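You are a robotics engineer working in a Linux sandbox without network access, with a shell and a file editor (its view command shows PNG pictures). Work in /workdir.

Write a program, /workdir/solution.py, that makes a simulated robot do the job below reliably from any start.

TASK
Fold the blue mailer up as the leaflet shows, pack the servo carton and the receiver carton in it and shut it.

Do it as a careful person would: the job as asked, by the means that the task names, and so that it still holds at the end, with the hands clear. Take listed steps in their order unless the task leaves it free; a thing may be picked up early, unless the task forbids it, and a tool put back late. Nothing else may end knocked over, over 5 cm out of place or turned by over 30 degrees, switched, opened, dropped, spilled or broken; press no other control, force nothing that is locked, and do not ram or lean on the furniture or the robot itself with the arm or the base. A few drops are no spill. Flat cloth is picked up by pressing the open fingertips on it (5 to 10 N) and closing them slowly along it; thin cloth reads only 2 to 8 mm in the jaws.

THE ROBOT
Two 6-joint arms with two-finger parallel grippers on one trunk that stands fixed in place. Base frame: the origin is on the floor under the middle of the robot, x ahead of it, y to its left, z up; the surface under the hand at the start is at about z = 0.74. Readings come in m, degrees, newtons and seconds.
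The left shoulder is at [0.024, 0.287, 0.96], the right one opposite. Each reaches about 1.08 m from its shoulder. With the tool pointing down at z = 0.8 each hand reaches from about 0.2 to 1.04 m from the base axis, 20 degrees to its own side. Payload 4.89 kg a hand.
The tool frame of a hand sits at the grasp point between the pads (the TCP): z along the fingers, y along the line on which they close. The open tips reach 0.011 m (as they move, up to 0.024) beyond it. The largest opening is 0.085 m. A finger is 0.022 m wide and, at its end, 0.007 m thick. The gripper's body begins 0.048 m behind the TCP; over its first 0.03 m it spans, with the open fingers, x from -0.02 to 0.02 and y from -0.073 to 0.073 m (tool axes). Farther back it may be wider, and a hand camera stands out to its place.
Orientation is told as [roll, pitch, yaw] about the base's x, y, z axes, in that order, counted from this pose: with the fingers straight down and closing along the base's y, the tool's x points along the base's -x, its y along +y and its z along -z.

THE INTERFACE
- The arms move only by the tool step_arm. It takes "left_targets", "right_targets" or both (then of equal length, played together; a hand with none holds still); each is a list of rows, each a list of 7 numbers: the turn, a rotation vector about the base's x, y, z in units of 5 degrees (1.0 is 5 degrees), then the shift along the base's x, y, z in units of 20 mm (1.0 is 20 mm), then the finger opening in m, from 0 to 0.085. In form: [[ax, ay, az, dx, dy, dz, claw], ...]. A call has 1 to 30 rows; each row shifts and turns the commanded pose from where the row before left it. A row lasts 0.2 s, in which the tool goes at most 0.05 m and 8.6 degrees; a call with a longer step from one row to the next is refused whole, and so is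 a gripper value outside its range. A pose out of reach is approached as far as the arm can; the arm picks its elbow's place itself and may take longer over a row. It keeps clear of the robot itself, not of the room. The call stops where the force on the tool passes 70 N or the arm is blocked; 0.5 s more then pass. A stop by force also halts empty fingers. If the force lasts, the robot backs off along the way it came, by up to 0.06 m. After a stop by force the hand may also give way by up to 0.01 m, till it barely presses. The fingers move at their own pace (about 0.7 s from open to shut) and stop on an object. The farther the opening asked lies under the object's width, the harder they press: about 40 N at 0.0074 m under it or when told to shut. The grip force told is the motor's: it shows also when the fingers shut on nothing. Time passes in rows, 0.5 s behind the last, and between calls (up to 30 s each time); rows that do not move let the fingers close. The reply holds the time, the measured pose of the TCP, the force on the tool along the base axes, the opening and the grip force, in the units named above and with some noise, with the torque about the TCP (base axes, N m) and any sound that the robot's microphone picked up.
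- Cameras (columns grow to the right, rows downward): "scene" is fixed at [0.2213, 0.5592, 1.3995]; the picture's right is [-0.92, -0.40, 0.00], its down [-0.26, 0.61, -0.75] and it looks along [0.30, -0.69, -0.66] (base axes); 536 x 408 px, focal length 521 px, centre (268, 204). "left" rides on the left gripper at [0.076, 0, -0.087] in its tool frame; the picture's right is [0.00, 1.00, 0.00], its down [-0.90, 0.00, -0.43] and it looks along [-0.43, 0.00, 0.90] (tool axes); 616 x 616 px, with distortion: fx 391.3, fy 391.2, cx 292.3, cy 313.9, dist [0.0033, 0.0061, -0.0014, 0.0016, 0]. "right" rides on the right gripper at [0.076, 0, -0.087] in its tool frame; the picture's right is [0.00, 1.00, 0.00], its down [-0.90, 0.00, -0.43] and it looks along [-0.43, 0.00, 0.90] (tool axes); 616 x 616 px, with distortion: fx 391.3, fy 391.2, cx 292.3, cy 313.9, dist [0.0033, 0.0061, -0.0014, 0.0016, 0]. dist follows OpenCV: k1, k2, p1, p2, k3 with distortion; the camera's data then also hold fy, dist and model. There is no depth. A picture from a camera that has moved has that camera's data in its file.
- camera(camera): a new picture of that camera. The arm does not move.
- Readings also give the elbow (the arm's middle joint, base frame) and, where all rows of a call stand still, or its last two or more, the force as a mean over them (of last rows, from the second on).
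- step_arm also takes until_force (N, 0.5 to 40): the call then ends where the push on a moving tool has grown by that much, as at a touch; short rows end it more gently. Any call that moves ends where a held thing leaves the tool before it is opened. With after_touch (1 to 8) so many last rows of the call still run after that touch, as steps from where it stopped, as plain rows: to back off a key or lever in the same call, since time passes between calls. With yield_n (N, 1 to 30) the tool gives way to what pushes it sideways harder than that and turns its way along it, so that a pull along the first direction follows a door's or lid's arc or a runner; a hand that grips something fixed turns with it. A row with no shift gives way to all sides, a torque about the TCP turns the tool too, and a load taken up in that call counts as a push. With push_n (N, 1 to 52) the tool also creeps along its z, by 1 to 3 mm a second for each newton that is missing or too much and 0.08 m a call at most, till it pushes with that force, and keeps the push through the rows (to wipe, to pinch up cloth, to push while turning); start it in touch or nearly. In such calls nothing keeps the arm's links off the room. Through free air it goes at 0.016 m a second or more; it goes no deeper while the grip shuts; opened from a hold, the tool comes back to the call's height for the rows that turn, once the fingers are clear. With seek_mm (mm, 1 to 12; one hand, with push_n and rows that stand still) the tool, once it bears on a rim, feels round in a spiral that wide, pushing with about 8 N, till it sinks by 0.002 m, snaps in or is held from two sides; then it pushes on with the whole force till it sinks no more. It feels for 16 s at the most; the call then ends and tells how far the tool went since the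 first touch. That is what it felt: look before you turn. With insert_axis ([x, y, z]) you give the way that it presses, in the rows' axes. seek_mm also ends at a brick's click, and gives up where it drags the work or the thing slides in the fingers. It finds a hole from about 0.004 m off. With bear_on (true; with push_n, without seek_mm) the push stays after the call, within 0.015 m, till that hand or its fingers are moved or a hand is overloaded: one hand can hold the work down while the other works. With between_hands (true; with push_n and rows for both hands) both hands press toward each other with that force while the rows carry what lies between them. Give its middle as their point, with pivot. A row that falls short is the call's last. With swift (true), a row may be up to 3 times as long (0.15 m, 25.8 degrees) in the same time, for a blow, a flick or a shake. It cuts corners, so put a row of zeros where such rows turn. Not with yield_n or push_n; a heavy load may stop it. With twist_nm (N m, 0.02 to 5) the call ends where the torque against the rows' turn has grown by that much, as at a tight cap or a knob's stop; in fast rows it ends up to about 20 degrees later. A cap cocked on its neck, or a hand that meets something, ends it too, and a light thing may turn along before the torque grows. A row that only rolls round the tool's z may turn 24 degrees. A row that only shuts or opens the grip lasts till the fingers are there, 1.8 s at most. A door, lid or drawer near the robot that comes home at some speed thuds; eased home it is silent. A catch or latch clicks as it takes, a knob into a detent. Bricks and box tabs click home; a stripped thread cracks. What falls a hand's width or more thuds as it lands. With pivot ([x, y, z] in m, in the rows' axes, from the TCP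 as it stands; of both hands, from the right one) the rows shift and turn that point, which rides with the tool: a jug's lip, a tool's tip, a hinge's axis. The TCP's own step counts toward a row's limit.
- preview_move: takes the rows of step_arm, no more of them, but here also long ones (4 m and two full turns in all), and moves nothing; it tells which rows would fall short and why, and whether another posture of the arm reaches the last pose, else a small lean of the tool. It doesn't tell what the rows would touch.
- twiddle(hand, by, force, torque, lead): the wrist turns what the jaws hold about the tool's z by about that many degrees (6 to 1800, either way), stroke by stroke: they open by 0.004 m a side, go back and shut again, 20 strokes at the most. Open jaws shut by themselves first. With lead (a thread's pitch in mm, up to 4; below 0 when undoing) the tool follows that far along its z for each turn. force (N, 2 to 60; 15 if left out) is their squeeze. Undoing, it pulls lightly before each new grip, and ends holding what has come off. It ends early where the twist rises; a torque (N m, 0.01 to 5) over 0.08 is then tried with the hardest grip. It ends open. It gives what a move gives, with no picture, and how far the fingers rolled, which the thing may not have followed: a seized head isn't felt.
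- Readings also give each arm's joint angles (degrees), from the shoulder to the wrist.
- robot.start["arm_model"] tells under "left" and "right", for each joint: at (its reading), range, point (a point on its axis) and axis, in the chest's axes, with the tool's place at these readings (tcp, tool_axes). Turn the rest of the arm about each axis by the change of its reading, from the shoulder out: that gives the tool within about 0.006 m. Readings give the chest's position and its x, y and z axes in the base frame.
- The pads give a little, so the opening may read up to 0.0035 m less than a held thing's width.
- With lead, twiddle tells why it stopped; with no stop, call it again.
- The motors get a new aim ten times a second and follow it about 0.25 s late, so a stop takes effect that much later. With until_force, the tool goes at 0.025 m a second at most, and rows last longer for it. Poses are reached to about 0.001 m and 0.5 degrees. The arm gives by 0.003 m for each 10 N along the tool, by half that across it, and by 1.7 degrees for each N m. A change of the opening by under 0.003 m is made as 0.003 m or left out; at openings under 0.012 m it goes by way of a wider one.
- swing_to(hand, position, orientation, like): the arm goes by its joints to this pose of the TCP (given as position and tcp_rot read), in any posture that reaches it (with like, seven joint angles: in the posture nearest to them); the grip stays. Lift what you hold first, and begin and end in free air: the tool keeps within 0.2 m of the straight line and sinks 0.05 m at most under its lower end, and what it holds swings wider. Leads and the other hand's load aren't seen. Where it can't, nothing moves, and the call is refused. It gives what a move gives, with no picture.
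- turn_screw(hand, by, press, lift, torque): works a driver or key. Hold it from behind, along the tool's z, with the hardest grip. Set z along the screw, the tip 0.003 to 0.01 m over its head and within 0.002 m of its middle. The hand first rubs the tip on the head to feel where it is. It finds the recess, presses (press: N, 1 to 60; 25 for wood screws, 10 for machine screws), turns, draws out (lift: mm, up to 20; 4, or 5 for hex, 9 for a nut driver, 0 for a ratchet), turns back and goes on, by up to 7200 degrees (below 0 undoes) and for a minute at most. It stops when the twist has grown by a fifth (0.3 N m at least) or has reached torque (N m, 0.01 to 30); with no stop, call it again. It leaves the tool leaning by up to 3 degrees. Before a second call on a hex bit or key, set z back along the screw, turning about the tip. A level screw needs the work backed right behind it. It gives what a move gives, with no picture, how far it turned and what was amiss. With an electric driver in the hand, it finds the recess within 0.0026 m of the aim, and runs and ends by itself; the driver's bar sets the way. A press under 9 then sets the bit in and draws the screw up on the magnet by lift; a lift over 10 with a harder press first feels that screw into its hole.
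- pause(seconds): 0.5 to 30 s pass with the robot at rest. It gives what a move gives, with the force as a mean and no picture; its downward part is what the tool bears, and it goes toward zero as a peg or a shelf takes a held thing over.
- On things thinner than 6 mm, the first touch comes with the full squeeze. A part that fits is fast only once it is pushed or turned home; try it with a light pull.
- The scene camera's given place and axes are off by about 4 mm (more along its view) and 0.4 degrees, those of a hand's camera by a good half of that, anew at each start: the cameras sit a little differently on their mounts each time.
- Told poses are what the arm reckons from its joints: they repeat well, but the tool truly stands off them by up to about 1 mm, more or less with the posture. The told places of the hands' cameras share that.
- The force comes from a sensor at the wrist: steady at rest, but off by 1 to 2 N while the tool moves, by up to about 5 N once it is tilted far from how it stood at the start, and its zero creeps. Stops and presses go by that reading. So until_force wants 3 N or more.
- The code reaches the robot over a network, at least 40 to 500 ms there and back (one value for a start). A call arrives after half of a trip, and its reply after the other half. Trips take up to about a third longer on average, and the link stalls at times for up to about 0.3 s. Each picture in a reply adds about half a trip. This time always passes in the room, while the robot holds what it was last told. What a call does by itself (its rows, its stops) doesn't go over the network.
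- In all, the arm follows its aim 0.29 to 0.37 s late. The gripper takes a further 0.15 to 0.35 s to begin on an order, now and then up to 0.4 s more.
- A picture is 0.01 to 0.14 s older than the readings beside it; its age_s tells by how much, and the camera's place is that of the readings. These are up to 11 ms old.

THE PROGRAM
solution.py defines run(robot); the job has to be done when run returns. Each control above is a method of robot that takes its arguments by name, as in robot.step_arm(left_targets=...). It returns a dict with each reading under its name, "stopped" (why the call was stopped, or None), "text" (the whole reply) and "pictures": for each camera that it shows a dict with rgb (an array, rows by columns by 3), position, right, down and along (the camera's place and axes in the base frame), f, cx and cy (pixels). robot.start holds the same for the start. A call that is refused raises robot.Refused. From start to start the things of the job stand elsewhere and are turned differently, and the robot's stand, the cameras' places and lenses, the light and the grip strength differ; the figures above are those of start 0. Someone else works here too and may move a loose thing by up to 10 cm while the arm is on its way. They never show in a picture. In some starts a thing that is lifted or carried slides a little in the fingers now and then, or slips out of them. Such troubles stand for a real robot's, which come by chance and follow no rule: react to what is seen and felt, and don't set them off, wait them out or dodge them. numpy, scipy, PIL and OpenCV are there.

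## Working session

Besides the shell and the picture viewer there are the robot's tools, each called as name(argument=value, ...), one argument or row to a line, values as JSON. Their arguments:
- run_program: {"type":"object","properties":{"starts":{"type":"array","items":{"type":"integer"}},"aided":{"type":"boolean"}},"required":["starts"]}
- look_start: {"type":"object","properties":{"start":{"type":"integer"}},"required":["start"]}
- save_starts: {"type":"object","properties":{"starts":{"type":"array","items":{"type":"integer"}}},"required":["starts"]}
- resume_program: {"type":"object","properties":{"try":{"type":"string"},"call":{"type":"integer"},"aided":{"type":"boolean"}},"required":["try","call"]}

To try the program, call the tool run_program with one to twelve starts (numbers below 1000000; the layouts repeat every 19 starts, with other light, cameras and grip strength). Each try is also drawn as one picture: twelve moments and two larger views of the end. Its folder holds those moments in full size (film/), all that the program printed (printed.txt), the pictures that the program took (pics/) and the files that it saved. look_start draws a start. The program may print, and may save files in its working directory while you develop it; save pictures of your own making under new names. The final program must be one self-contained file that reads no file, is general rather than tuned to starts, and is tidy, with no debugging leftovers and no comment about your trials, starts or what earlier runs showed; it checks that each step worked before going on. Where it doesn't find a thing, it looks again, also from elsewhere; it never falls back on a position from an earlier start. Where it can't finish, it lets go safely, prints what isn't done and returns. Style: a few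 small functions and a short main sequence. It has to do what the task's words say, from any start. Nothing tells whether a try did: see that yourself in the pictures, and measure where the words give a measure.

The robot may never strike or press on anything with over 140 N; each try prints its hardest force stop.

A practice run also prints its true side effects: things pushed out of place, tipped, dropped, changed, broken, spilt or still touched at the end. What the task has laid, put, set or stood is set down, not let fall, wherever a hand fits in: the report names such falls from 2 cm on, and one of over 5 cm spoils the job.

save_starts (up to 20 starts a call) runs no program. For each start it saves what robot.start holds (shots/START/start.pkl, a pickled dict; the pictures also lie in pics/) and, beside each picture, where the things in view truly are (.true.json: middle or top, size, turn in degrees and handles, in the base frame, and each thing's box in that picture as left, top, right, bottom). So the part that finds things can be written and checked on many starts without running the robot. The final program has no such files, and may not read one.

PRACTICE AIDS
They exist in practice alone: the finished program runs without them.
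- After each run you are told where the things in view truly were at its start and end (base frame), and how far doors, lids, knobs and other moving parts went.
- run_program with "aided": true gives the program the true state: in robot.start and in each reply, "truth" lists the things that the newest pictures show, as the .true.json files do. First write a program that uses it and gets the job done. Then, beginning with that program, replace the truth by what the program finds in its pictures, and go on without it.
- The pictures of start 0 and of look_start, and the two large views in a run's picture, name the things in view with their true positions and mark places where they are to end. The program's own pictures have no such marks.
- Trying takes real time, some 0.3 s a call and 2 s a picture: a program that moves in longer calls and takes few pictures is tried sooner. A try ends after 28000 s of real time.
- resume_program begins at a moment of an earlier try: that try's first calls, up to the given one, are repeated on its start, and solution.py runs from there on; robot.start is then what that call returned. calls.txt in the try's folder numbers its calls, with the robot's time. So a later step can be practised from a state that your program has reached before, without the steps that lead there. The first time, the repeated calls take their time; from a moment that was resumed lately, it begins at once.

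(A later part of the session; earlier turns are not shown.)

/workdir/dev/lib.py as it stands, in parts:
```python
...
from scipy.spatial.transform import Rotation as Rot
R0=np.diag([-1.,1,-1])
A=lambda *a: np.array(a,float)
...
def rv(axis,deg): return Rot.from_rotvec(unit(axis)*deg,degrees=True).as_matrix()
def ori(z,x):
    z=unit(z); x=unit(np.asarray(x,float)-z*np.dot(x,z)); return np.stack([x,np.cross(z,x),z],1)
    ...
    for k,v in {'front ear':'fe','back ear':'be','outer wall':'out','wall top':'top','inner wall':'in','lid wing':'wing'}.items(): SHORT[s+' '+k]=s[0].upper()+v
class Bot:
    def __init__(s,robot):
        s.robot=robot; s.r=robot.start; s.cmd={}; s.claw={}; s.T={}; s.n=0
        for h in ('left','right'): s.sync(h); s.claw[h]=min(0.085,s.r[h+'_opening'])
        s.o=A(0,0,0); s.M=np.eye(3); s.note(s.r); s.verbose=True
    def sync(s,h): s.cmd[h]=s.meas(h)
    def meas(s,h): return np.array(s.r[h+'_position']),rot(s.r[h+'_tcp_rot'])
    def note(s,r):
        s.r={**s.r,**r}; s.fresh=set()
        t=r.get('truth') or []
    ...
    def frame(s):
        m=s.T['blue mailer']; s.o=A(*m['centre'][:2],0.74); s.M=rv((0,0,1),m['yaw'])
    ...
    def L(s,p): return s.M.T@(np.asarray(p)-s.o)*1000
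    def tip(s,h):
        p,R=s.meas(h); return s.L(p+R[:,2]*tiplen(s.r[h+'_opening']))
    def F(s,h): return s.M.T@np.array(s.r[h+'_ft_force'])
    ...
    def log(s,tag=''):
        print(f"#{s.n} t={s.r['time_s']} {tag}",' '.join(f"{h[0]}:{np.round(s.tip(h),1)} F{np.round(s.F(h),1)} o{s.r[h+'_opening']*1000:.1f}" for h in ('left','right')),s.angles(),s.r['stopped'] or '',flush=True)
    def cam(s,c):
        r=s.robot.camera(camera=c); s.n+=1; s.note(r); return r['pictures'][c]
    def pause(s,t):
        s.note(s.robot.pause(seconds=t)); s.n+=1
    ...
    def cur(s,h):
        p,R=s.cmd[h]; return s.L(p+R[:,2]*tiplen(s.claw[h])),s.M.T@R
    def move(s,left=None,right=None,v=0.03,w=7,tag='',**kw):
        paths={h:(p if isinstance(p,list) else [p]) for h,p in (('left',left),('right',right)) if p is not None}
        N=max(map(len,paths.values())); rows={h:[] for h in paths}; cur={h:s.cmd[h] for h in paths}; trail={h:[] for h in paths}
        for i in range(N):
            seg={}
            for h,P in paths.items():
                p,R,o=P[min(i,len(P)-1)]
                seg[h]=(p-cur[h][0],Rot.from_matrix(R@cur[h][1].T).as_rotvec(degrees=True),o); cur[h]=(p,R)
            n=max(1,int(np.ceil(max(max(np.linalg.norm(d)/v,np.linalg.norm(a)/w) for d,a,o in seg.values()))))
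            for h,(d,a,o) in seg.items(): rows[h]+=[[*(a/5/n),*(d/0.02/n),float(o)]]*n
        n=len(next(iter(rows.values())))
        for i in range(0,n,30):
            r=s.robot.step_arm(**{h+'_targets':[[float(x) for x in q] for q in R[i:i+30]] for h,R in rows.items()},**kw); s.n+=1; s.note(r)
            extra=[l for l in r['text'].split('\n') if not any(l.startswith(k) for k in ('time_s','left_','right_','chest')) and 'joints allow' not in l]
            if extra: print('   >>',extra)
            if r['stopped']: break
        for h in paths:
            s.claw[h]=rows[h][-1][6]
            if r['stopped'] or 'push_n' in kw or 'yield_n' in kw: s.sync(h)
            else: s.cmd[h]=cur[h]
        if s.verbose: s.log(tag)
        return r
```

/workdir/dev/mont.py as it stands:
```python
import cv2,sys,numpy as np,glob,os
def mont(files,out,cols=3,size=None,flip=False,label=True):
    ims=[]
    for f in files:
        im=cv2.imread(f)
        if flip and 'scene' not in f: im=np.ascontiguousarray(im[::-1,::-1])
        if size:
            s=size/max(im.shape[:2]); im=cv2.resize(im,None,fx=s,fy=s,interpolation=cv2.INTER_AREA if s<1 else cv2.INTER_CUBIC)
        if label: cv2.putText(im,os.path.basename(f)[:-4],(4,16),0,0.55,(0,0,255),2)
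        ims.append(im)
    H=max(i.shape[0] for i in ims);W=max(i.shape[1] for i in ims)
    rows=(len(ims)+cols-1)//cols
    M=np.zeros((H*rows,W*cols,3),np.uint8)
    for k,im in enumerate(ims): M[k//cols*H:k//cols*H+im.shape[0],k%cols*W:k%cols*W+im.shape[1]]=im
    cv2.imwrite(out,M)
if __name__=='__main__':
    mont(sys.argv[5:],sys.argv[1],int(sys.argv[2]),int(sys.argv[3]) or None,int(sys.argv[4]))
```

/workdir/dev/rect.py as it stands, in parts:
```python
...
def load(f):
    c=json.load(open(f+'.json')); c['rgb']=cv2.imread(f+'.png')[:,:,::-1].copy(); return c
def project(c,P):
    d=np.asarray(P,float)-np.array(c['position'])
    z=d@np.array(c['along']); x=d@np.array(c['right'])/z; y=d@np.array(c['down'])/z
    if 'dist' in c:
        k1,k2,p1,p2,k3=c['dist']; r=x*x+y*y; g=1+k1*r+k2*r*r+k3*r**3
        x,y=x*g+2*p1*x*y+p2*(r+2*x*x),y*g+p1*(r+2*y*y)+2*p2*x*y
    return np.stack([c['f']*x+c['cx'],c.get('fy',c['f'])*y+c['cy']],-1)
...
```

View /workdir/dev/m.png

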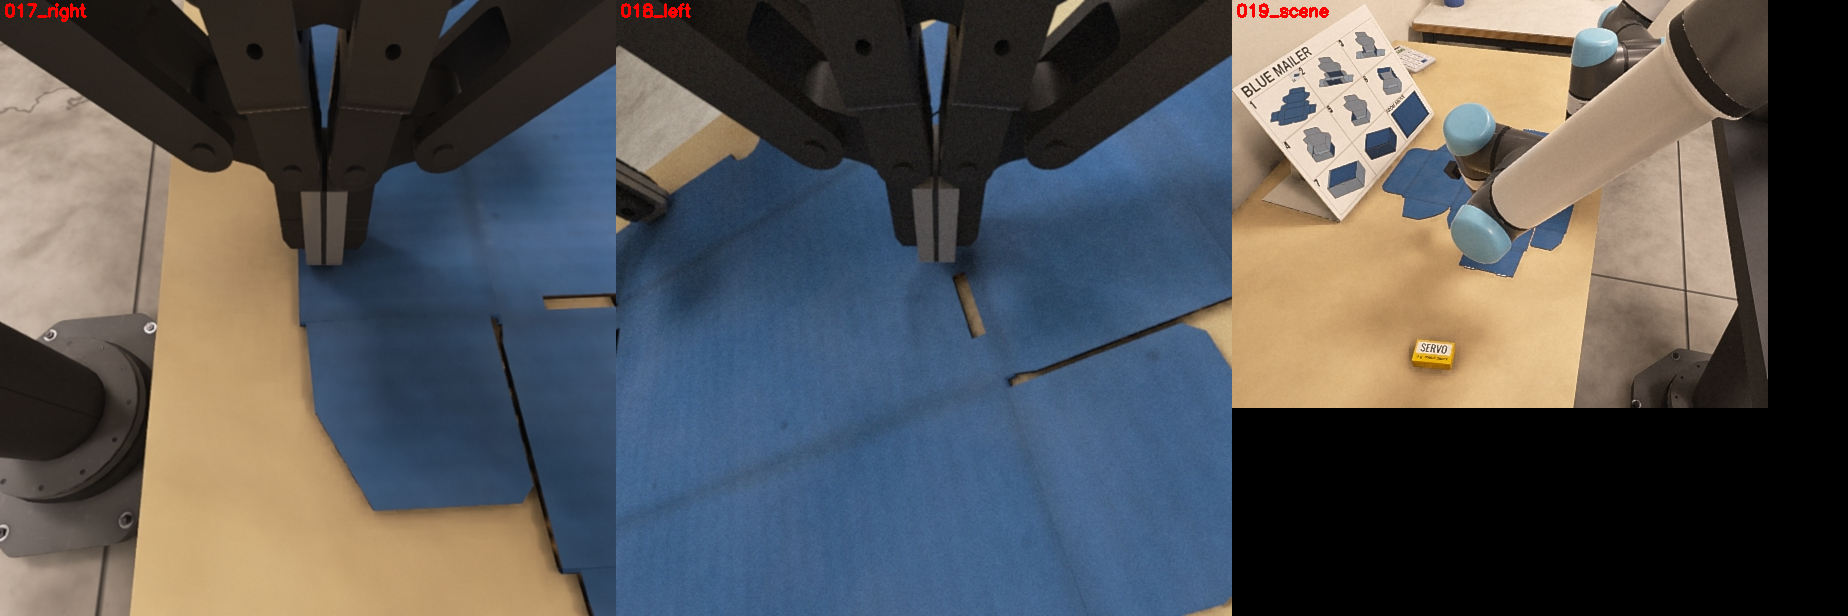

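```bash
cd /workdir; python3 - <<'E'
s=open('dev/lib.py').read()
s=s.replace("""            if r['stopped']: break
""","""            short='out of reach' in r['text']
            if r['stopped'] or short: break
""").replace("if r['stopped'] or 'push_n'","if r['stopped'] or short or 'push_n'")
open('dev/lib.py','w').write(s)
E
cat > solution.py <<'E'
import sys; sys.path.insert(0,'/workdir/dev')
from lib import *
def run(robot):
    b=Bot(robot); b.frame(); P=b.pose
    Rl=ori((0.45,0,-1),(0,-1,0)); Rr=ori((0,0,-1),(1,0,0))
    b.move(left=P((-60,10,60),Rl),right=P((60,-130,60),Rr))
    b.move(left=P((-60,10,15),Rl),right=P((60,-130,10),Rr))
    b.move(left=P((-60,10,-5),Rl),until_force=5,v=0.002)
    b.pause(1); b.log()
    p,_=b.cur('left'); b.move(left=P(p-A(0,0,3),Rl))
    b.move(right=P((60,-130,-5),Rr),until_force=4,v=0.002)
    b.pause(1); b.log()
    p,_=b.cur('right'); b.move(right=P(p+A(0,0,1.2),Rr)); p,_=b.cur('right')
    b.move(right=P(p+A(0,12,0),Rr),until_force=5,v=0.001)
    b.pause(1); b.log(); b.cam('right'); b.cam('scene')
    p,_=b.cur('right')
    for a in (2,5,10,15,20,30,40,50,60):
        t=np.radians(a)
        b.move(right=P(p+A(0,62.5*(1-np.cos(t))+0.5,62.5*np.sin(t)*min(1,35/a)),Rr),v=0.003,tag=str(a))
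    b.cam('right'); b.cam('left'); b.cam('scene')
    b.move(right=P((60,-140,40),Rr),v=0.01)
    b.pause(5); b.log(); b.pause(20); b.log()
    print('\n'*3000 if 0 else '')
E
```

```text
(no output)
```

run_program(
  starts=[1],
  aided=true,
)

```text
start 1: the program ran to its end; ended at 61 s after 27 calls; force stops 0; side effects: spares box is still touched; picture: runs/004_start1/film.png
truly, at the start (base frame, m): blue mailer middle [0.58, -0.047, 0.741], turned -93.0 degrees; servo carton middle [0.626, 0.366, 0.749], turned -173.0 degrees; blue mailer inside top [0.584, -0.047, 0.743], turned -93.0 degrees; receiver carton middle [0.716, -0.247, 0.748], turned 23.0 degrees; blue mailer right inner wall middle [0.568, -0.245, 0.741], turned to 0.0 degrees (shut 90.0, open 0.0); blue mailer right wall top middle [0.57, -0.211, 0.741], turned to 0.0 degrees (shut 90.0, open 0.0); blue mailer right outer wall middle [0.572, -0.176, 0.741], turned to -0.0 degrees (shut 90.0, open 0.0); blue mailer right back ear middle [0.66, -0.172, 0.741], turned to 0.0 degrees (shut 90.0, open 0.0); blue mailer right front ear middle [0.487, -0.161, 0.741], turned to -0.0 degrees (shut 90.0, open 0.0); blue mailer left inner wall middle [0.592, 0.152, 0.741], turned to 0.0 degrees (shut 90.0, open 0.0); blue mailer right lid wing middle [0.748, -0.167, 0.741], turned to 0.0 degrees (shut 90.0, open 0.0); blue mailer left wall top middle [0.59, 0.118, 0.741], turned to 0.0 degrees (shut 90.0, open 0.0); blue mailer back wall middle [0.668, -0.052, 0.741], turned to -0.0 degrees (shut 90.0, open 0.0); blue mailer left outer wall middle [0.588, 0.083, 0.741], turned to -0.0 degrees (shut 90.0, open 0.0); blue mailer front wall middle [0.493, -0.041, 0.741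], turned to 0.0 degrees (shut 90.0, open 0.0); blue mailer left front ear middle [0.501, 0.078, 0.741], turned to -0.0 degrees (shut 90.0, open 0.0)
truly, at the end (base frame, m): blue mailer middle [0.58, -0.047, 0.741], turned -93.0 degrees; servo carton middle [0.626, 0.366, 0.749], turned -173.0 degrees; blue mailer inside top [0.584, -0.047, 0.743], turned -93.0 degrees; receiver carton middle [0.716, -0.247, 0.748], turned 23.0 degrees; blue mailer left outer wall middle [0.588, 0.083, 0.741], turned to 0.0 degrees (shut 90.0, open 0.0); blue mailer left back ear middle [0.674, 0.068, 0.741], turned to 0.0 degrees (shut 90.0, open 0.0); blue mailer left wall top middle [0.59, 0.118, 0.741], turned to -0.0 degrees (shut 90.0, open 0.0); blue mailer right front ear middle [0.487, -0.161, 0.741], turned to -0.0 degrees (shut 90.0, open 0.0); blue mailer front wall middle [0.492, -0.042, 0.741], turned to 0.0 degrees (shut 90.0, open 0.0); blue mailer back wall middle [0.668, -0.052, 0.741], turned to -0.0 degrees (shut 90.0, open 0.0); blue mailer left front ear middle [0.501, 0.078, 0.741], turned to 0.0 degrees (shut 90.0, open 0.0); blue mailer left inner wall middle [0.592, 0.152, 0.741], turned to 0.0 degrees (shut 90.0, open 0.0); blue mailer right outer wall middle [0.572, -0.176, 0.741], turned to -0.0 degrees (shut 90.0, open 0.0); blue mailer left lid wing middle [0.761, 0.053, 0.741], turned to 0.0 degrees (shut 90.0, open 0.0); blue mailer lid middle [0.754, -0.057, 0.741], turned to -0.0 degrees (shut 90.0, open 0.0); blue mailer right wall top middle [0.57, -0.211, 0.741], turned to -0.0 degrees (shut 90.0, open 0.0)
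truly, parts that move: blue mailer right inner wall turns from 90 (shut) to 0 (open) degrees: 0 at the start, 0 to 0 on the way, 0 at the end; blue mailer right wall top turns from 90 (shut) to 0 (open) degrees: 0 at the start, 0 to 0 on the way, -0 at the end; blue mailer right outer wall turns from 90 (shut) to 0 (open) degrees: -0 at the start, -0 to -0 on the way, -0 at the end; blue mailer right back ear turns from 90 (shut) to 0 (open) degrees: 0 at the start, 0 to 0 on the way, 0 at the end; blue mailer right front ear turns from 90 (shut) to 0 (open) degrees: -0 at the start, -0 to -0 on the way, -0 at the end; blue mailer left inner wall turns from 90 (shut) to 0 (open) degrees: 0 at the start, 0 to 0 on the way, 0 at the end; blue mailer right lid wing turns from 90 (shut) to 0 (open) degrees: 0 at the start, 0 to 0 on the way, 0 at the end; blue mailer left wall top turns from 90 (shut) to 0 (open) degrees: 0 at the start, 0 to 0 on the way, -0 at the end
131.2   -0.6] F[ 0.3 -0.3  0.7] o0.0  | M [0. 0. 1.] yaw -93.0 tilt 0 
#8 t=14.8  l:[-59.7  10.6   4.6] F[-0.3  0.4  1.7] o0.0 r:[  59.9 -131.2    0.5] F[ 0.2 -0.1  0.1] o0.0  | M [0. 0. 1.] yaw -93.0 tilt 0 
   >> ["stopped in row 10 (right hand): the force on the tool changed by as much as was asked; the commanded pose now lies on the row's line, as far along as the tool got"]
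#9 t=17.5  l:[-60.   10.4   4.6] F[-0.7  0.1  0.9] o0.0 r:[  59.2 -124.1    2.2] F[-0.3  1.5  2.5] o0.0  | M [0. 0. 1.] yaw -93.0 tilt 0 stopped in row 10 (right hand): the force on the tool changed by as much as was asked; the commanded pose now lies on the row's line, as far along as the tool got
#10 t=19.2  l:[-59.9  10.4   4.7] F[-0.9 -0.1  0.6] o0.0 r:[  59.3 -124.3    2.1] F[ 0.5 -0.1  2.8] o0.0  | M [0. 0. 2.] yaw -93.0 tilt 0 
#13 t=20.8 2 l:[-60.   10.4   4.7] F[-0.7 -0.3  0.7] o0.0 r:[  59.4 -124.1    3. ] F[ 0.4 -0.1 -0.2] o0.0  | M [0. 0. 2.] yaw -93.0 tilt 0 
#14 t=22.0 5 l:[-59.9  10.4   4.7] F[-1.  -0.1  0.7] o0.0 r:[  59.1 -124.     6. ] F[ 0.1  0.2 -0.4] o0.0  | M [0. 0. 2.] yaw -93.0 tilt 0 
#15 t=23.3 10 l:[-60.   10.4   4.7] F[-1.2  0.   0.5] o0.0 r:[  59.7 -122.7   11.2] F[ 0.6 -0.4 -0.2] o0.0  | M [0. 0. 1.] yaw -93.0 tilt 0 
#16 t=24.5 15 l:[-59.9  10.4   4.7] F[-0.8  0.1  0.6] o0.0 r:[  59.2 -121.    16.3] F[ 0.3  0.  -0.1] o0.0  | M [0. 0. 1.] yaw -93.0 tilt 0 
#17 t=25.8 20 l:[-59.9  10.4   4.7] F[-1.  -0.1  0.8] o0.0 r:[  59.1 -119.7   21.8] F[ 0.2  0.1 -0.2] o0.0  | M [0. 0. 1.] yaw -93.0 tilt 0 
#18 t=27.4 30 l:[-59.9  10.4   4.7] F[-0.8  0.2  0.6] o0.0 r:[  59.6 -115.    32.2] F[ 0.3  0.2 -0.1] o0.0  | M [0. 0. 1.] yaw -93.0 tilt 0 
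#19 t=28.8 40 l:[-59.9  10.4   4.7] F[-0.8  0.1  0.6] o0.0 r:[  59.1 -109.1   35.5] F[ 0.  -0.4 -0.5] o0.0  | M [0. 0. 1.] yaw -93.0 tilt 0 
#20 t=30.2 50 l:[-59.9  10.4   4.7] F[-0.8  0.2  0.6] o0.0 r:[  59.2 -101.6   34.4] F[ 0.1 -0.2  0.4] o0.0  | M [0. 0. 1.] yaw -93.0 tilt 0 
#21 t=31.9 60 l:[-59.9  10.4   4.7] F[-0.8  0.3  0.8] o0.0 r:[ 59.2 -92.6  32.3] F[-0.1 -0.3  0.2] o0.0  | M [0. 0. 1.] yaw -93.0 tilt 0 
#25 t=34.6  l:[-60.   10.4   4.7] F[-0.8 -0.1  0.7] o0.0 r:[  60.9 -140.    38.6] F[ 0.4  0.2 -0.2] o0.0  | M [0. 0. 1.] yaw -93.0 tilt 0 
#26 t=40.3  l:[-59.9  10.4   4.7] F[-0.9  0.3  0.6] o0.0 r:[  60.8 -140.    38.6] F[ 0.5  0.4 -0.3] o0.0  | M [0. 0. 1.] yaw -93.0 tilt 0 
#27 t=61.0  l:[-59.9  10.4   4.7] F[-0.9  0.4  0.5] o0.0 r:[  60.8 -140.    38.6] F[0.5 0.2 0.1] o0.0  | M [0. 0. 1.] yaw -93.0 tilt 0
```

```bash
cd /workdir; head -12 runs/004_start1/printed.txt | cut -c1-200; p=runs/004_start1/pics;  python3 dev/mont.py dev/m.png 3 0 1 $(ls $p/*.png | sed -n 4,5p)
```

```text
#1 t=3.4  l:[-59.2   9.8  60.5] F[-1.   0.1  0.2] o0.0 r:[  59.8 -130.7   59.1] F[ 0.4 -0.4  0.2] o0.0  | M [0. 0. 1.] yaw -93.0 tilt 0 
#2 t=4.6  l:[-59.7  10.3  15.1] F[-0.3  0.4  0. ] o0.0 r:[  59.9 -130.8    9.2] F[-0.4 -0.1  0.2] o0.0  | M [0. 0. 1.] yaw -93.0 tilt 0 
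   >> ["stopped in row 9 (left hand): the force on the tool changed by as much as was asked; the commanded pose now lies on the row's line, as far along as the tool got"]
#3 t=7.1  l:[-59.6  10.5   4.6] F[-1.2  0.4  1.8] o0.0 r:[  59.9 -130.6    9.2] F[-0.1 -0.1  0.4] o0.0  | M [0. 0. 1.] yaw -93.0 tilt 0 stopped in row 9 (left hand): the force on the tool changed by a
#4 t=8.8  l:[-59.7  10.5   4.6] F[-1.2  0.3  1.5] o0.0 r:[  59.9 -130.6    9.2] F[ 0.  -0.1  0.3] o0.0  | M [0. 0. 1.] yaw -93.0 tilt 0 
#5 t=9.8  l:[-59.7  10.5   4.1] F[-0.8 -1.1  6.2] o0.0 r:[  59.9 -130.6    9.3] F[-0.1  0.2  0.3] o0.0  | M [0. 0. 1.] yaw -93.0 tilt 0 
   >> ["stopped in row 7 (right hand): the force on the tool changed by as much as was asked; the commanded pose now lies on the row's line, as far along as the tool got"]
#6 t=12.0  l:[-59.7  10.5   4.6] F[-0.5  0.3  1.9] o0.0 r:[  59.9 -131.2   -0.6] F[0.1 0.  0.7] o0.0  | M [0. 0. 1.] yaw -93.0 tilt 0 stopped in row 7 (right hand): the force on the tool changed by as
#7 t=13.7  l:[-59.7  10.6   4.6] F[-0.4  0.4  2.1] o0.0 r:[  59.9 -131.2   -0.6] F[ 0.3 -0.3  0.7] o0.0  | M [0. 0. 1.] yaw -93.0 tilt 0 
#8 t=14.8  l:[-59.7  10.6   4.6] F[-0.3  0.4  1.7] o0.0 r:[  59.9 -131.2    0.5] F[ 0.2 -0.1  0.1] o0.0  | M [0. 0. 1.] yaw -93.0 tilt 0 
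   >> ["stopped in row 10 (right hand): the force on the tool changed by as much as was asked; the commanded pose now lies on the row's line, as far along as the tool got"]
#9 t=17.5  l:[-60.   10.4   4.6] F[-0.7  0.1  0.9] o0.0 r:[  59.2 -124.1    2.2] F[-0.3  1.5  2.5] o0.0  | M [0. 0. 1.] yaw -93.0 tilt 0 stopped in row 10 (right hand): the force on the tool changed b
```

View /workdir/dev/m.png

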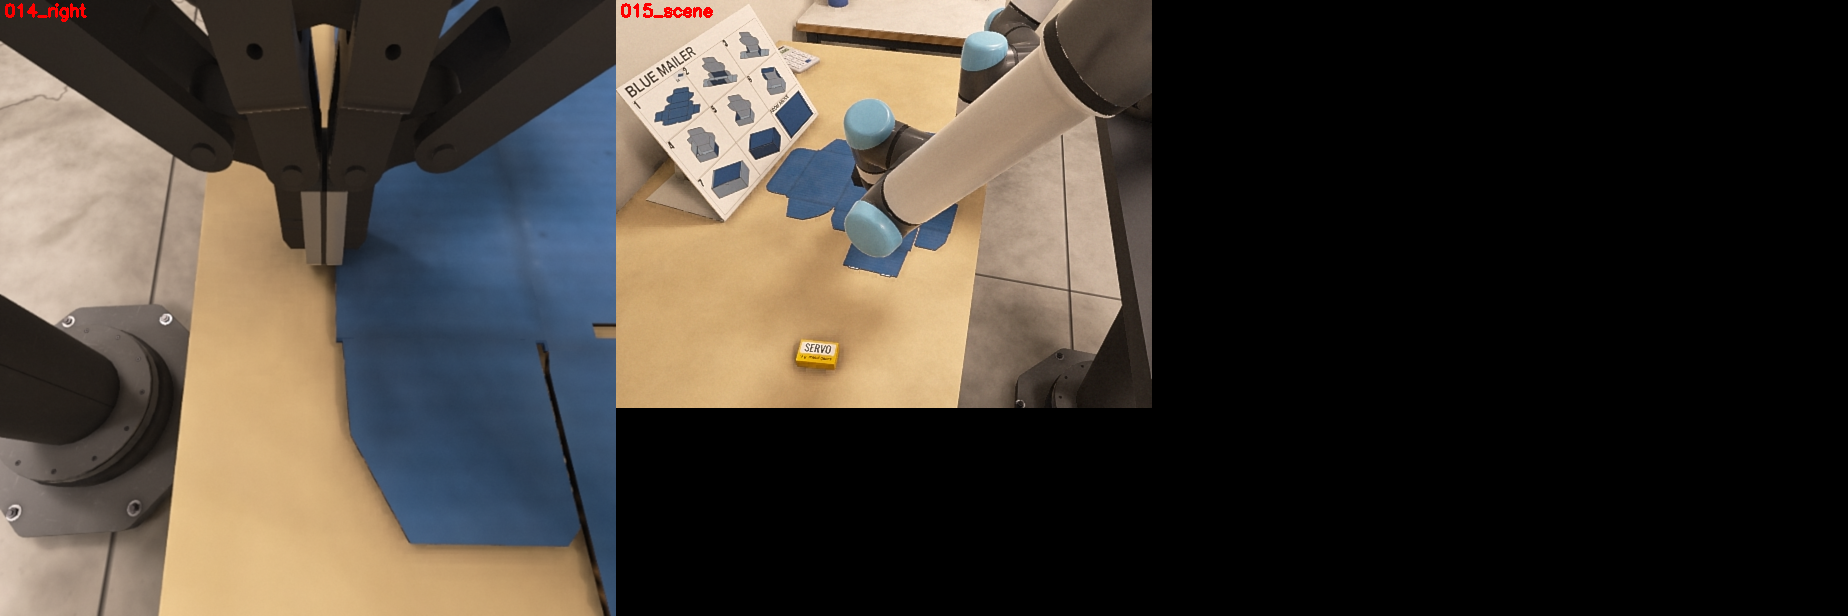

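```bash
cd /workdir; python3 - <<'E'
s=open('dev/lib.py').read()
s=s.replace("R0=np.diag","""import builtins
def print(*a,**k):
    with open('log.txt','a') as f: builtins.print(*a,file=f)
np.set_printoptions(suppress=True)
R0=np.diag""",1)
s=s.replace("s.r['stopped'] or ''","'STOP' if s.r['stopped'] else ''").replace("if extra: print('   >>',extra)","extra=[e[:230] for e in extra if 'changed by as much' not in e]\n            if extra: print('   >>',extra)")
s=s.replace("""' '.join(f"{h[0]}:{np.round(s.tip(h),1)} F{np.round(s.F(h),1)} o{s.r[h+'_opening']*1000:.1f}" for h in ('left','right'))""","""' '.join(f"{h[0]}:{fm(s.tip(h))} F{fm(s.F(h))} o{s.r[h+'_opening']*1000:.0f}" for h in s.show)""")
s=s.replace("class Bot:\n","fm=lambda v:'('+','.join(f'{x:.1f}' for x in v)+')'\nclass Bot:\n    show=('left','right')\n")
s=s.replace("""f" | M {np.round(s.L(m['centre']),1)} yaw {m['yaw']} tilt {m['tilt']}\"""","""' |M%.0f,%.0f,%.0f y%.0f t%.0f'%(*s.L(m['centre']),m['yaw'],m['tilt'])""")
open('dev/lib.py','w').write(s)
E
cat > dev/last.sh <<'E'
#!/bin/bash
ls -d /workdir/runs/* | tail -${1:-1} | head -1
E
chmod +x dev/last.sh
cat > solution.py <<'E'
import sys; sys.path.insert(0,'/workdir/dev')
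from lib import *
def run(robot):
    b=Bot(robot); b.frame(); P=b.pose
    Rl=ori((0.45,0,-1),(0,-1,0)); Rr=ori((0,0,-1),(1,0,0))
    b.move(left=P((-60,10,60),Rl),right=P((60,-130,60),Rr))
    b.move(left=P((-60,10,15),Rl),right=P((60,-130,10),Rr))
    b.move(left=P((-60,10,-5),Rl),until_force=5,v=0.002)
    p,_=b.cur('left'); b.move(left=[P(p,Rl)]*5,push_n=25,bear_on=True)
    b.show=('right',)
    for name,Rr,y0 in (('back',ori((0,0,-1),(1,0,0)),-129),('side',ori((0,0,-1),(0,-1,0)),-133),('sidetilt',ori((0,0.25,-1),(0,-1,0)),-133),('backtilt',ori((0,0.25,-1),(1,0,0)),-129)):
        print(name)
        b.sync('right'); b.move(right=P((60,y0,12),Rr)); b.pause(0.5); b.sync('right')
        b.move(right=P((60,y0,-5),Rr),until_force=4,v=0.002)
        p,_=b.cur('right')
        for k in range(7):
            b.move(right=[P((60,y0+1+k,p[2]),Rr)]*3)
        b.cam('right')
        for k in range(1,7):
            b.move(right=[P((60,y0+7+0.2*k,p[2]+1.5*k),Rr)]*3)
        b.cam('right')
        b.move(right=P((60,y0-5,15),Rr))
    b.show=('left',); b.log()
E
```

```text
(no output)
```

run_program(
  starts=[1],
  aided=true,
)

```text
start 1: the program ran to its end; ended at 114 s after 80 calls; force stops 0; side effects: spares box is still touched; picture: runs/005_start1/film.png
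truly, at the start (base frame, m): blue mailer middle [0.58, -0.047, 0.741], turned -93.0 degrees; servo carton middle [0.626, 0.366, 0.749], turned -173.0 degrees; blue mailer inside top [0.584, -0.047, 0.743], turned -93.0 degrees; receiver carton middle [0.716, -0.247, 0.748], turned 23.0 degrees; blue mailer right inner wall middle [0.568, -0.245, 0.741], turned to 0.0 degrees (shut 90.0, open 0.0); blue mailer right wall top middle [0.57, -0.211, 0.741], turned to 0.0 degrees (shut 90.0, open 0.0); blue mailer right outer wall middle [0.572, -0.176, 0.741], turned to -0.0 degrees (shut 90.0, open 0.0); blue mailer right back ear middle [0.66, -0.172, 0.741], turned to 0.0 degrees (shut 90.0, open 0.0); blue mailer right front ear middle [0.487, -0.161, 0.741], turned to -0.0 degrees (shut 90.0, open 0.0); blue mailer left inner wall middle [0.592, 0.152, 0.741], turned to 0.0 degrees (shut 90.0, open 0.0); blue mailer right lid wing middle [0.748, -0.167, 0.741], turned to 0.0 degrees (shut 90.0, open 0.0); blue mailer left wall top middle [0.59, 0.118, 0.741], turned to 0.0 degrees (shut 90.0, open 0.0); blue mailer back wall middle [0.668, -0.052, 0.741], turned to -0.0 degrees (shut 90.0, open 0.0); blue mailer left outer wall middle [0.588, 0.083, 0.741], turned to -0.0 degrees (shut 90.0, open 0.0); blue mailer front wall middle [0.493, -0.041, 0.741], turned to 0.0 degrees (shut 90.0, open 0.0); blue mailer left front ear middle [0.501, 0.078, 0.741], turned to -0.0 degrees (shut 90.0, open 0.0)
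truly, at the end (base frame, m): blue mailer middle [0.584, -0.051, 0.741], turned -92.0 degrees; servo carton middle [0.626, 0.366, 0.749], turned -173.0 degrees; blue mailer inside top [0.588, -0.051, 0.743], turned -92.0 degrees; blue mailer left outer wall middle [0.589, 0.079, 0.742], turned to 0.1 degrees (shut 90.0, open 0.0); blue mailer front wall middle [0.496, -0.047, 0.742], turned to 0.8 degrees (shut 90.0, open 0.0); blue mailer right front ear middle [0.492, -0.167, 0.742], turned to -0.0 degrees (shut 90.0, open 0.0); blue mailer left back ear middle [0.675, 0.066, 0.742], turned to 0.0 degrees (shut 90.0, open 0.0); blue mailer left wall top middle [0.59, 0.114, 0.742], turned to -0.0 degrees (shut 90.0, open 0.0); blue mailer back wall middle [0.672, -0.054, 0.741], turned to 0.0 degrees (shut 90.0, open 0.0); blue mailer left front ear middle [0.502, 0.072, 0.742], turned to 0.0 degrees (shut 90.0, open 0.0); blue mailer left inner wall middle [0.591, 0.148, 0.742], turned to -0.0 degrees (shut 90.0, open 0.0); blue mailer right outer wall middle [0.578, -0.181, 0.742], turned to 0.0 degrees (shut 90.0, open 0.0); blue mailer left lid wing middle [0.763, 0.052, 0.741], turned to 0.0 degrees (shut 90.0, open 0.0); blue mailer lid middle [0.758, -0.058, 0.742], turned to -0.0 degrees (shut 90.0, open 0.0); blue mailer right wall top middle [0.577, -0.216, 0.742], turned to -0.0 degrees (shut 90.0, open 0.0); blue mailer right inner wall middle [0.576, -0.25, 0.742], turned to -0.0 degrees (shut 90.0, open 0.0)
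truly, parts that move: blue mailer right inner wall turns from 90 (shut) to 0 (open) degrees: 0 at the start, 0 to 0 on the way, -0 at the end; blue mailer right wall top turns from 90 (shut) to 0 (open) degrees: 0 at the start, 0 to 0 on the way, -0 at the end; blue mailer right outer wall turns from 90 (shut) to 0 (open) degrees: -0 at the start, -0 to 0.1 on the way, 0 at the end; blue mailer right back ear turns from 90 (shut) to 0 (open) degrees: 0 at the start, 0 to 0 on the way, 0 at the end; blue mailer right front ear turns from 90 (shut) to 0 (open) degrees: -0 at the start, -0 to -0 on the way, -0 at the end; blue mailer left inner wall turns from 90 (shut) to 0 (open) degrees: 0 at the start, 0 to 0 on the way, -0 at the end; blue mailer right lid wing turns from 90 (shut) to 0 (open) degrees: 0 at the start, 0 to 0 on the way, 0 at the end; blue mailer left wall top turns from 90 (shut) to 0 (open) degrees: 0 at the start, 0 to 0 on the way, -0 at the end
```

```bash
cd /workdir; cat $(dev/last.sh)/log.txt
```

```text
#1 t=3.4  l:(-59.3,9.5,60.4) F(-0.9,0.1,0.4) o0 r:(59.8,-130.6,59.4) F(0.3,0.0,0.1) o0  |M0,0,1 y-93 t0 
#2 t=4.6  l:(-59.7,9.9,15.1) F(-0.4,0.6,-0.2) o0 r:(59.9,-130.5,9.3) F(-0.1,-0.2,0.2) o0  |M0,0,1 y-93 t0 
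#3 t=7.2  l:(-59.6,10.0,4.6) F(-0.8,0.3,1.6) o0 r:(60.1,-130.6,9.3) F(-0.1,0.1,0.3) o0  |M0,0,1 y-93 t0 STOP
#4 t=9.0  l:(-57.4,11.3,3.1) F(-8.6,-2.2,23.7) o0 r:(60.0,-131.0,9.6) F(-0.2,-0.1,0.3) o0  |M2,1,1 y-93 t0 
back
#5 t=10.0  r:(60.2,-129.4,11.9) F(0.2,-0.4,-0.2) o0  |M2,1,1 y-93 t0 
#7 t=13.8  r:(59.9,-129.3,-0.3) F(0.6,0.0,0.7) o0  |M2,1,1 y-93 t0 STOP
#8 t=15.2  r:(59.8,-128.2,-0.4) F(0.3,-1.1,1.6) o0  |M2,1,1 y-93 t0 
#9 t=16.6  r:(60.6,-127.3,-0.2) F(-0.1,-0.3,0.4) o0  |M2,1,1 y-93 t0 
#10 t=18.1  r:(59.8,-126.2,-0.2) F(0.3,-0.2,0.0) o0  |M2,1,1 y-93 t0 
#11 t=19.5  r:(60.0,-125.3,-0.6) F(0.5,-0.9,-0.1) o0  |M2,1,1 y-93 t0 
#12 t=20.9  r:(60.3,-124.4,-0.4) F(-0.7,-2.1,-0.6) o0  |M3,1,1 y-93 t0 
#13 t=22.4  r:(60.3,-124.0,-0.6) F(2.0,-5.0,0.0) o0  |M3,1,1 y-93 t0 
#14 t=23.8  r:(61.2,-123.2,-0.6) F(1.0,-4.8,0.2) o0  |M3,2,1 y-93 t0 
#16 t=25.5  r:(61.4,-122.8,0.4) F(2.4,-5.2,-0.5) o0 F=1 |M3,2,1 y-93 t0 
#17 t=27.0  r:(61.3,-122.7,2.1) F(2.5,-4.9,-0.7) o0 F=2 |M3,2,1 y-93 t0 
#18 t=28.4  r:(60.9,-122.4,3.3) F(2.4,-4.5,-0.9) o0 F=3 |M3,2,1 y-93 t0 
#19 t=29.8  r:(61.0,-122.1,4.7) F(1.9,-4.3,-1.3) o0 F=4 |M3,2,1 y-93 t0 
#20 t=31.3  r:(60.9,-122.0,6.0) F(1.9,-4.1,-1.7) o0 F=6 |M3,3,1 y-93 t0 
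#21 t=32.7  r:(61.1,-121.7,7.1) F(1.6,-3.9,-1.6) o0 F=6 |M3,3,1 y-93 t0 
#23 t=34.0  r:(60.4,-134.0,14.7) F(0.3,0.1,-0.2) o0  |M3,3,1 y-93 t0 
side
#24 t=37.5  r:(60.0,-132.9,12.5) F(0.6,-0.2,0.0) o0  |M3,3,1 y-93 t0 
#26 t=41.2  r:(60.5,-132.9,-0.4) F(0.7,0.1,0.4) o0  |M3,3,1 y-93 t0 STOP
#27 t=42.6  r:(59.7,-132.0,-0.1) F(0.6,-0.2,0.4) o0  |M3,3,1 y-93 t0 
#28 t=44.0  r:(60.4,-130.8,-0.4) F(0.5,-0.4,0.4) o0  |M3,3,1 y-93 t0 
#29 t=45.5  r:(59.8,-129.9,-0.2) F(0.3,-0.6,0.2) o0  |M3,3,1 y-93 t0 
#30 t=46.9  r:(59.9,-128.8,-0.4) F(0.3,-0.5,0.0) o0  |M3,3,1 y-93 t0 
#31 t=48.4  r:(60.3,-127.7,-0.6) F(0.4,-0.3,-0.2) o0  |M3,3,1 y-93 t0 
#32 t=49.8  r:(60.1,-127.5,-0.8) F(1.5,-2.6,-0.1) o0  |M3,3,1 y-93 t0 
#33 t=51.2  r:(60.6,-127.1,-0.6) F(1.3,-5.6,0.1) o0  |M3,3,1 y-93 t0 
#35 t=53.0  r:(60.6,-127.0,0.1) F(2.5,-5.8,-0.6) o0 F=1 |M3,3,1 y-93 t0 
#36 t=54.4  r:(60.1,-126.7,2.0) F(1.7,-5.1,-0.9) o0 F=2 |M4,3,1 y-93 t0 
#37 t=55.8  r:(59.9,-126.7,3.4) F(1.6,-5.1,-0.9) o0 F=3 |M4,3,1 y-92 t0 
#38 t=57.3  r:(60.2,-126.0,4.8) F(0.9,-4.9,-1.2) o0 F=4 |M4,4,1 y-92 t0 
#39 t=58.7  r:(59.8,-125.0,6.9) F(0.2,-0.2,-0.3) o0 F=1 |M4,4,1 y-92 t0 
#40 t=60.1  r:(59.5,-124.5,8.4) F(0.3,0.0,-0.3) o0 F=1 |M4,4,1 y-92 t0 
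#42 t=61.5  r:(60.3,-137.7,14.6) F(0.4,-0.1,-0.1) o0 F=1 |M4,4,1 y-92 t0 
sidetilt
#43 t=62.9  r:(59.9,-133.2,12.5) F(0.7,0.6,0.2) o0 F=1 |M4,4,1 y-92 t0 
#45 t=66.3  r:(59.3,-133.3,2.0) F(0.4,0.0,0.3) o0 F=1 |M4,4,1 y-92 t0 STOP
#46 t=67.8  r:(59.9,-131.7,2.2) F(-0.1,0.3,1.5) o0 F=1 |M4,4,1 y-92 t0 
#47 t=69.2  r:(60.0,-131.0,2.2) F(0.5,0.1,0.2) o0 F=1 |M4,4,1 y-92 t0 
#48 t=70.7  r:(60.3,-129.7,2.2) F(0.9,-0.3,1.4) o0 F=1 |M4,4,1 y-92 t0 
#49 t=72.1  r:(60.9,-128.7,2.4) F(0.6,0.0,0.4) o0 F=1 |M4,4,1 y-92 t0 
#50 t=73.5  r:(60.3,-128.1,2.0) F(1.1,-0.5,1.3) o0 F=1 |M4,4,1 y-92 t0 
#51 t=75.0  r:(60.7,-126.6,2.4) F(0.8,-0.2,0.2) o0 F=1 |M4,4,1 y-92 t0 
#52 t=76.4  r:(60.5,-126.1,2.1) F(1.2,-0.8,1.8) o0 F=1 |M4,4,1 y-92 t0 
#54 t=78.1  r:(60.9,-125.3,3.2) F(0.7,0.3,-0.4) o0 F=1 |M4,4,1 y-92 t0 
#55 t=79.5  r:(60.4,-125.3,4.9) F(0.6,0.2,-0.1) o0 F=1 |M4,4,1 y-92 t0 
#56 t=81.0  r:(60.3,-125.1,6.4) F(0.6,0.4,0.0) o0 F=1 |M4,4,1 y-92 t0 
#57 t=82.4  r:(60.4,-125.3,7.6) F(0.6,0.4,-0.2) o0 F=1 |M4,4,1 y-92 t0 
#58 t=83.8  r:(61.0,-124.7,9.7) F(0.6,0.4,-0.2) o0 F=1 |M4,4,1 y-92 t0 
#59 t=85.3  r:(60.6,-124.1,11.2) F(0.7,0.3,-0.5) o0 F=1 |M4,4,1 y-92 t0 
#61 t=86.6  r:(60.4,-137.4,15.0) F(0.7,0.5,-0.1) o0 F=1 |M4,4,1 y-92 t0 
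backtilt
#62 t=90.0  r:(60.0,-128.4,12.5) F(0.7,-0.5,0.0) o0 F=1 |M4,4,1 y-92 t0 
#64 t=93.7  r:(59.9,-129.7,0.3) F(0.6,0.0,0.6) o0 F=1 |M4,4,1 y-92 t0 STOP
#65 t=95.1  r:(60.1,-127.0,0.7) F(0.8,0.2,0.1) o0 F=1 |M4,4,1 y-92 t0 
#66 t=96.6  r:(60.6,-125.8,0.5) F(1.0,0.1,0.1) o0 F=1 |M4,4,1 y-92 t0 
#67 t=98.0  r:(60.2,-125.2,0.9) F(0.7,-0.1,0.1) o0 F=1 |M4,4,1 y-92 t0 
#68 t=99.4  r:(60.5,-123.8,0.4) F(0.3,-0.6,0.7) o0 F=1 |M4,4,1 y-92 t0 
#69 t=100.8  r:(60.1,-123.1,0.6) F(0.9,-0.1,0.0) o0 F=1 |M4,4,1 y-92 t0 
#70 t=102.3  r:(60.3,-122.0,0.7) F(0.4,-0.2,0.2) o0 F=1 |M4,4,1 y-92 t0 
#71 t=103.8  r:(60.2,-120.9,0.8) F(0.2,-0.1,0.0) o0 F=1 |M4,4,1 y-92 t0 
#73 t=105.5  r:(60.4,-121.1,1.8) F(0.5,0.1,-0.3) o0 F=1 |M4,4,1 y-92 t0 
#74 t=106.9  r:(60.0,-120.3,3.3) F(0.8,0.3,-0.1) o0 F=1 |M4,4,1 y-92 t0 
#75 t=108.3  r:(60.5,-120.4,5.0) F(0.5,0.0,-0.3) o0 F=1 |M4,4,1 y-92 t0 
#76 t=109.8  r:(60.4,-120.1,6.4) F(0.6,0.2,-0.1) o0 F=1 |M4,4,1 y-92 t0 
#77 t=111.3  r:(60.0,-120.4,7.7) F(0.4,0.3,-0.5) o0 F=1 |M4,4,1 y-92 t0 
#78 t=112.7  r:(60.0,-119.7,8.9) F(0.6,0.3,-0.3) o0 F=1 |M4,4,1 y-92 t0 
#80 t=114.1  r:(60.4,-133.3,15.1) F(0.5,0.3,-0.3) o0 F=1 |M4,4,1 y-92 t0 
#80 t=114.1  l:(-55.5,12.5,3.1) F(-2.4,0.9,24.6) o0 F=1 |M4,4,1 y-92 t0 
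```

```bash
cd /workdir; cat > solution.py <<'E'
import sys; sys.path.insert(0,'/workdir/dev')
from lib import *
def run(robot):
    b=Bot(robot); out=[]
    Rr=ori((0,0.9,0.43),(0,0.43,-0.9))   # camera axis level
    Rr=ori((0,0.9,-0.43),(0,-0.43,-0.9))
    b.move(right=(A(0.55,-0.14,1.04),Rr,0.085),left=(A(0.55,0.12,0.93),R0,0.085))
    for yaw,o in ((0,0.085),(-90,0.085),(-90,0.04),(-90,0.0),(0,0.0)):
        b.move(left=(A(0.55,0.12,0.93),rv((0,0,1),yaw)@R0,o)); b.pause(1.5)
        c=b.cam('right'); out.append((c,b.meas('left')))
    pickle.dump(out,open('g.pkl','wb'))
E
cat > dev/grip.py <<'E'
import pickle,sys,cv2,numpy as np
sys.path.insert(0,'/workdir/dev')
from rect import project
out=pickle.load(open(sys.argv[1]+'/g.pkl','rb')); ims=[]
for k,(c,(p,R)) in enumerate(out):
    ax=R[:,0] if k in (0,4) else R[:,1]
    X,Z=np.meshgrid(np.arange(-100,120 if k in (0,4) else 100,0.4),np.arange(-150,35,0.4))
    uv=project(c,p+X[...,None]*ax/1000+Z[...,None]*R[:,2]/1000).astype(np.float32)
    im=cv2.remap(c['rgb'],uv[...,0],uv[...,1],cv2.INTER_CUBIC)[:,:,::-1]
    im=(255*(im/255.)**0.5).astype(np.uint8).copy()
    for x in range(-100,120,10):
        for z in range(-150,35,10): cv2.circle(im,(int((x+100)/.4),int((z+150)/.4)),2 if x==0 or z==0 else 1,(0,0,255),-1)
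    ims.append(im)
a=np.hstack(ims[1:4]); b=np.hstack([ims[0],ims[4]]); b=np.pad(b,((0,0),(0,a.shape[1]-b.shape[1]),(0,0)))
cv2.imwrite('/workdir/dev/m.png',np.vstack([a,b]))
E
```

```text
(no output)
```

run_program(
  starts=[14],
)

```text
start 14: the program crashed; ended at 4 s after 1 calls; force stops 0; side effects: none; picture: runs/006_start14/film.png
truly, at the start (base frame, m): blue mailer middle [0.574, -0.104, 0.741], turned -73.0 degrees; servo carton middle [0.574, 0.344, 0.749], turned 89.0 degrees; blue mailer inside top [0.578, -0.103, 0.743], turned -73.0 degrees; receiver carton middle [0.77, -0.361, 0.748], turned -108.0 degrees; blue mailer right inner wall middle [0.631, -0.295, 0.741], turned to 0.0 degrees (shut 90.0, open 0.0); blue mailer right wall top middle [0.621, -0.262, 0.741], turned to 0.0 degrees (shut 90.0, open 0.0); blue mailer right front ear middle [0.526, -0.244, 0.741], turned to -0.0 degrees (shut 90.0, open 0.0); blue mailer right outer wall middle [0.611, -0.229, 0.741], turned to -0.0 degrees (shut 90.0, open 0.0); blue mailer left inner wall middle [0.518, 0.087, 0.741], turned to 0.0 degrees (shut 90.0, open 0.0); blue mailer left wall top middle [0.527, 0.054, 0.741], turned to 0.0 degrees (shut 90.0, open 0.0); blue mailer left outer wall middle [0.537, 0.021, 0.741], turned to -0.0 degrees (shut 90.0, open 0.0); blue mailer left back ear middle [0.623, 0.036, 0.741], turned to 0.0 degrees (shut 90.0, open 0.0); blue mailer right back ear middle [0.692, -0.194, 0.741], turned to 0.0 degrees (shut 90.0, open 0.0); blue mailer front wall middle [0.49, -0.129, 0.741], turned to 0.0 degrees (shut 90.0, open 0.0); blue mailer left front ear middle [0.457, -0.014, 0.741], turned to -0.0 degrees (shut 90.0,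 open 0.0); blue mailer left lid wing middle [0.711, 0.051, 0.741], turned to 0.0 degrees (shut 90.0, open 0.0)
truly, at the end (base frame, m): blue mailer middle [0.574, -0.104, 0.741], turned -73.0 degrees; servo carton middle [0.574, 0.344, 0.749], turned 89.0 degrees; blue mailer inside top [0.578, -0.103, 0.743], turned -73.0 degrees; receiver carton middle [0.77, -0.361, 0.748], turned -108.0 degrees; blue mailer left inner wall middle [0.518, 0.087, 0.741], turned to 0.0 degrees (shut 90.0, open 0.0); blue mailer left wall top middle [0.527, 0.054, 0.741], turned to 0.0 degrees (shut 90.0, open 0.0); blue mailer left outer wall middle [0.537, 0.021, 0.741], turned to -0.0 degrees (shut 90.0, open 0.0); blue mailer left back ear middle [0.623, 0.036, 0.741], turned to 0.0 degrees (shut 90.0, open 0.0); blue mailer left front ear middle [0.457, -0.014, 0.741], turned to -0.0 degrees (shut 90.0, open 0.0); blue mailer left lid wing middle [0.711, 0.051, 0.741], turned to 0.0 degrees (shut 90.0, open 0.0); blue mailer back wall middle [0.659, -0.079, 0.741], turned to -0.0 degrees (shut 90.0, open 0.0); blue mailer front wall middle [0.49, -0.129, 0.741], turned to 0.0 degrees (shut 90.0, open 0.0); blue mailer right front ear middle [0.526, -0.244, 0.741], turned to -0.0 degrees (shut 90.0, open 0.0); blue mailer right outer wall middle [0.611, -0.229, 0.741], turned to -0.0 degrees (shut 90.0, open 0.0); blue mailer lid middle [0.742, -0.054, 0.741], turned to -0.0 degrees (shut 90.0, open 0.0); blue mailer right back ear middle [0.692, -0.194, 0.741], turned to 0.0 degrees (shut 90.0, open 0.0)
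truly, parts that move: blue mailer right inner wall turns from 90 (shut) to 0 (open) degrees: 0 at the start, 0 to 0 on the way, 0 at the end; blue mailer right wall top turns from 90 (shut) to 0 (open) degrees: 0 at the start, 0 to 0 on the way, 0 at the end; blue mailer right front ear turns from 90 (shut) to 0 (open) degrees: -0 at the start, -0 to -0 on the way, -0 at the end; blue mailer right outer wall turns from 90 (shut) to 0 (open) degrees: -0 at the start, -0 to -0 on the way, -0 at the end; blue mailer left inner wall turns from 90 (shut) to 0 (open) degrees: 0 at the start, 0 to 0 on the way, 0 at the end; blue mailer left wall top turns from 90 (shut) to 0 (open) degrees: 0 at the start, 0 to 0 on the way, 0 at the end; blue mailer left outer wall turns from 90 (shut) to 0 (open) degrees: -0 at the start, -0 to -0 on the way, -0 at the end; blue mailer left back ear turns from 90 (shut) to 0 (open) degrees: 0 at the start, 0 to 0 on the way, 0 at the end
Traceback (most recent call last):
  File "solution.py", line 7, in run
    b.move(right=(A(0.55,-0.14,1.04),Rr,0.085),left=(A(0.55,0.12,0.93),R0,0.085))
    ~~~~~~^^^^^^^^^^^^^^^^^^^^^^^^^^^^^^^^^^^^^^^^^^^^^^^^^^^^^^^^^^^^^^^^^^^^^^^
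  File "/workdir/dev/lib.py", line 77, in move
    if s.verbose: s.log(tag)
                  ~~~~~^^^^^
  File "/workdir/dev/lib.py", line 46, in log
    print(f"#{s.n} t={s.r['time_s']} {tag}",' '.join(f"{h[0]}:{fm(s.tip(h))} F{fm(s.F(h))} o{s.r[h+'_opening']*1000:.0f}" for h in s.show),s.angles(),'STOP' if s.r['stopped'] else '',flush=True)
                                                                                                                                           ~~~~~~~~^^
  File "/workdir/dev/lib.py", line 43, in angles
    m=s.T['blue mailer']
      ~~~^^^^^^^^^^^^^^^
KeyError: 'blue mailer'
```

```bash
cd /workdir; cat $(dev/last.sh)/log.txt 2>/dev/null| head; ls runs; python3 dev/grip.py $(dev/last.sh)
```

```text
002_start3
003_start1
004_start1
005_start1
006_start14Traceback (most recent call last):
  File "/workdir/dev/grip.py", line 4, in <module>
    out=pickle.load(open(sys.argv[1]+'/g.pkl','rb')); ims=[]
                    ~~~~^^^^^^^^^^^^^^^^^^^^^^^^^^^
FileNotFoundError: [Errno 2] No such file or directory: '/workdir/runs/006_start14/g.pkl'
```

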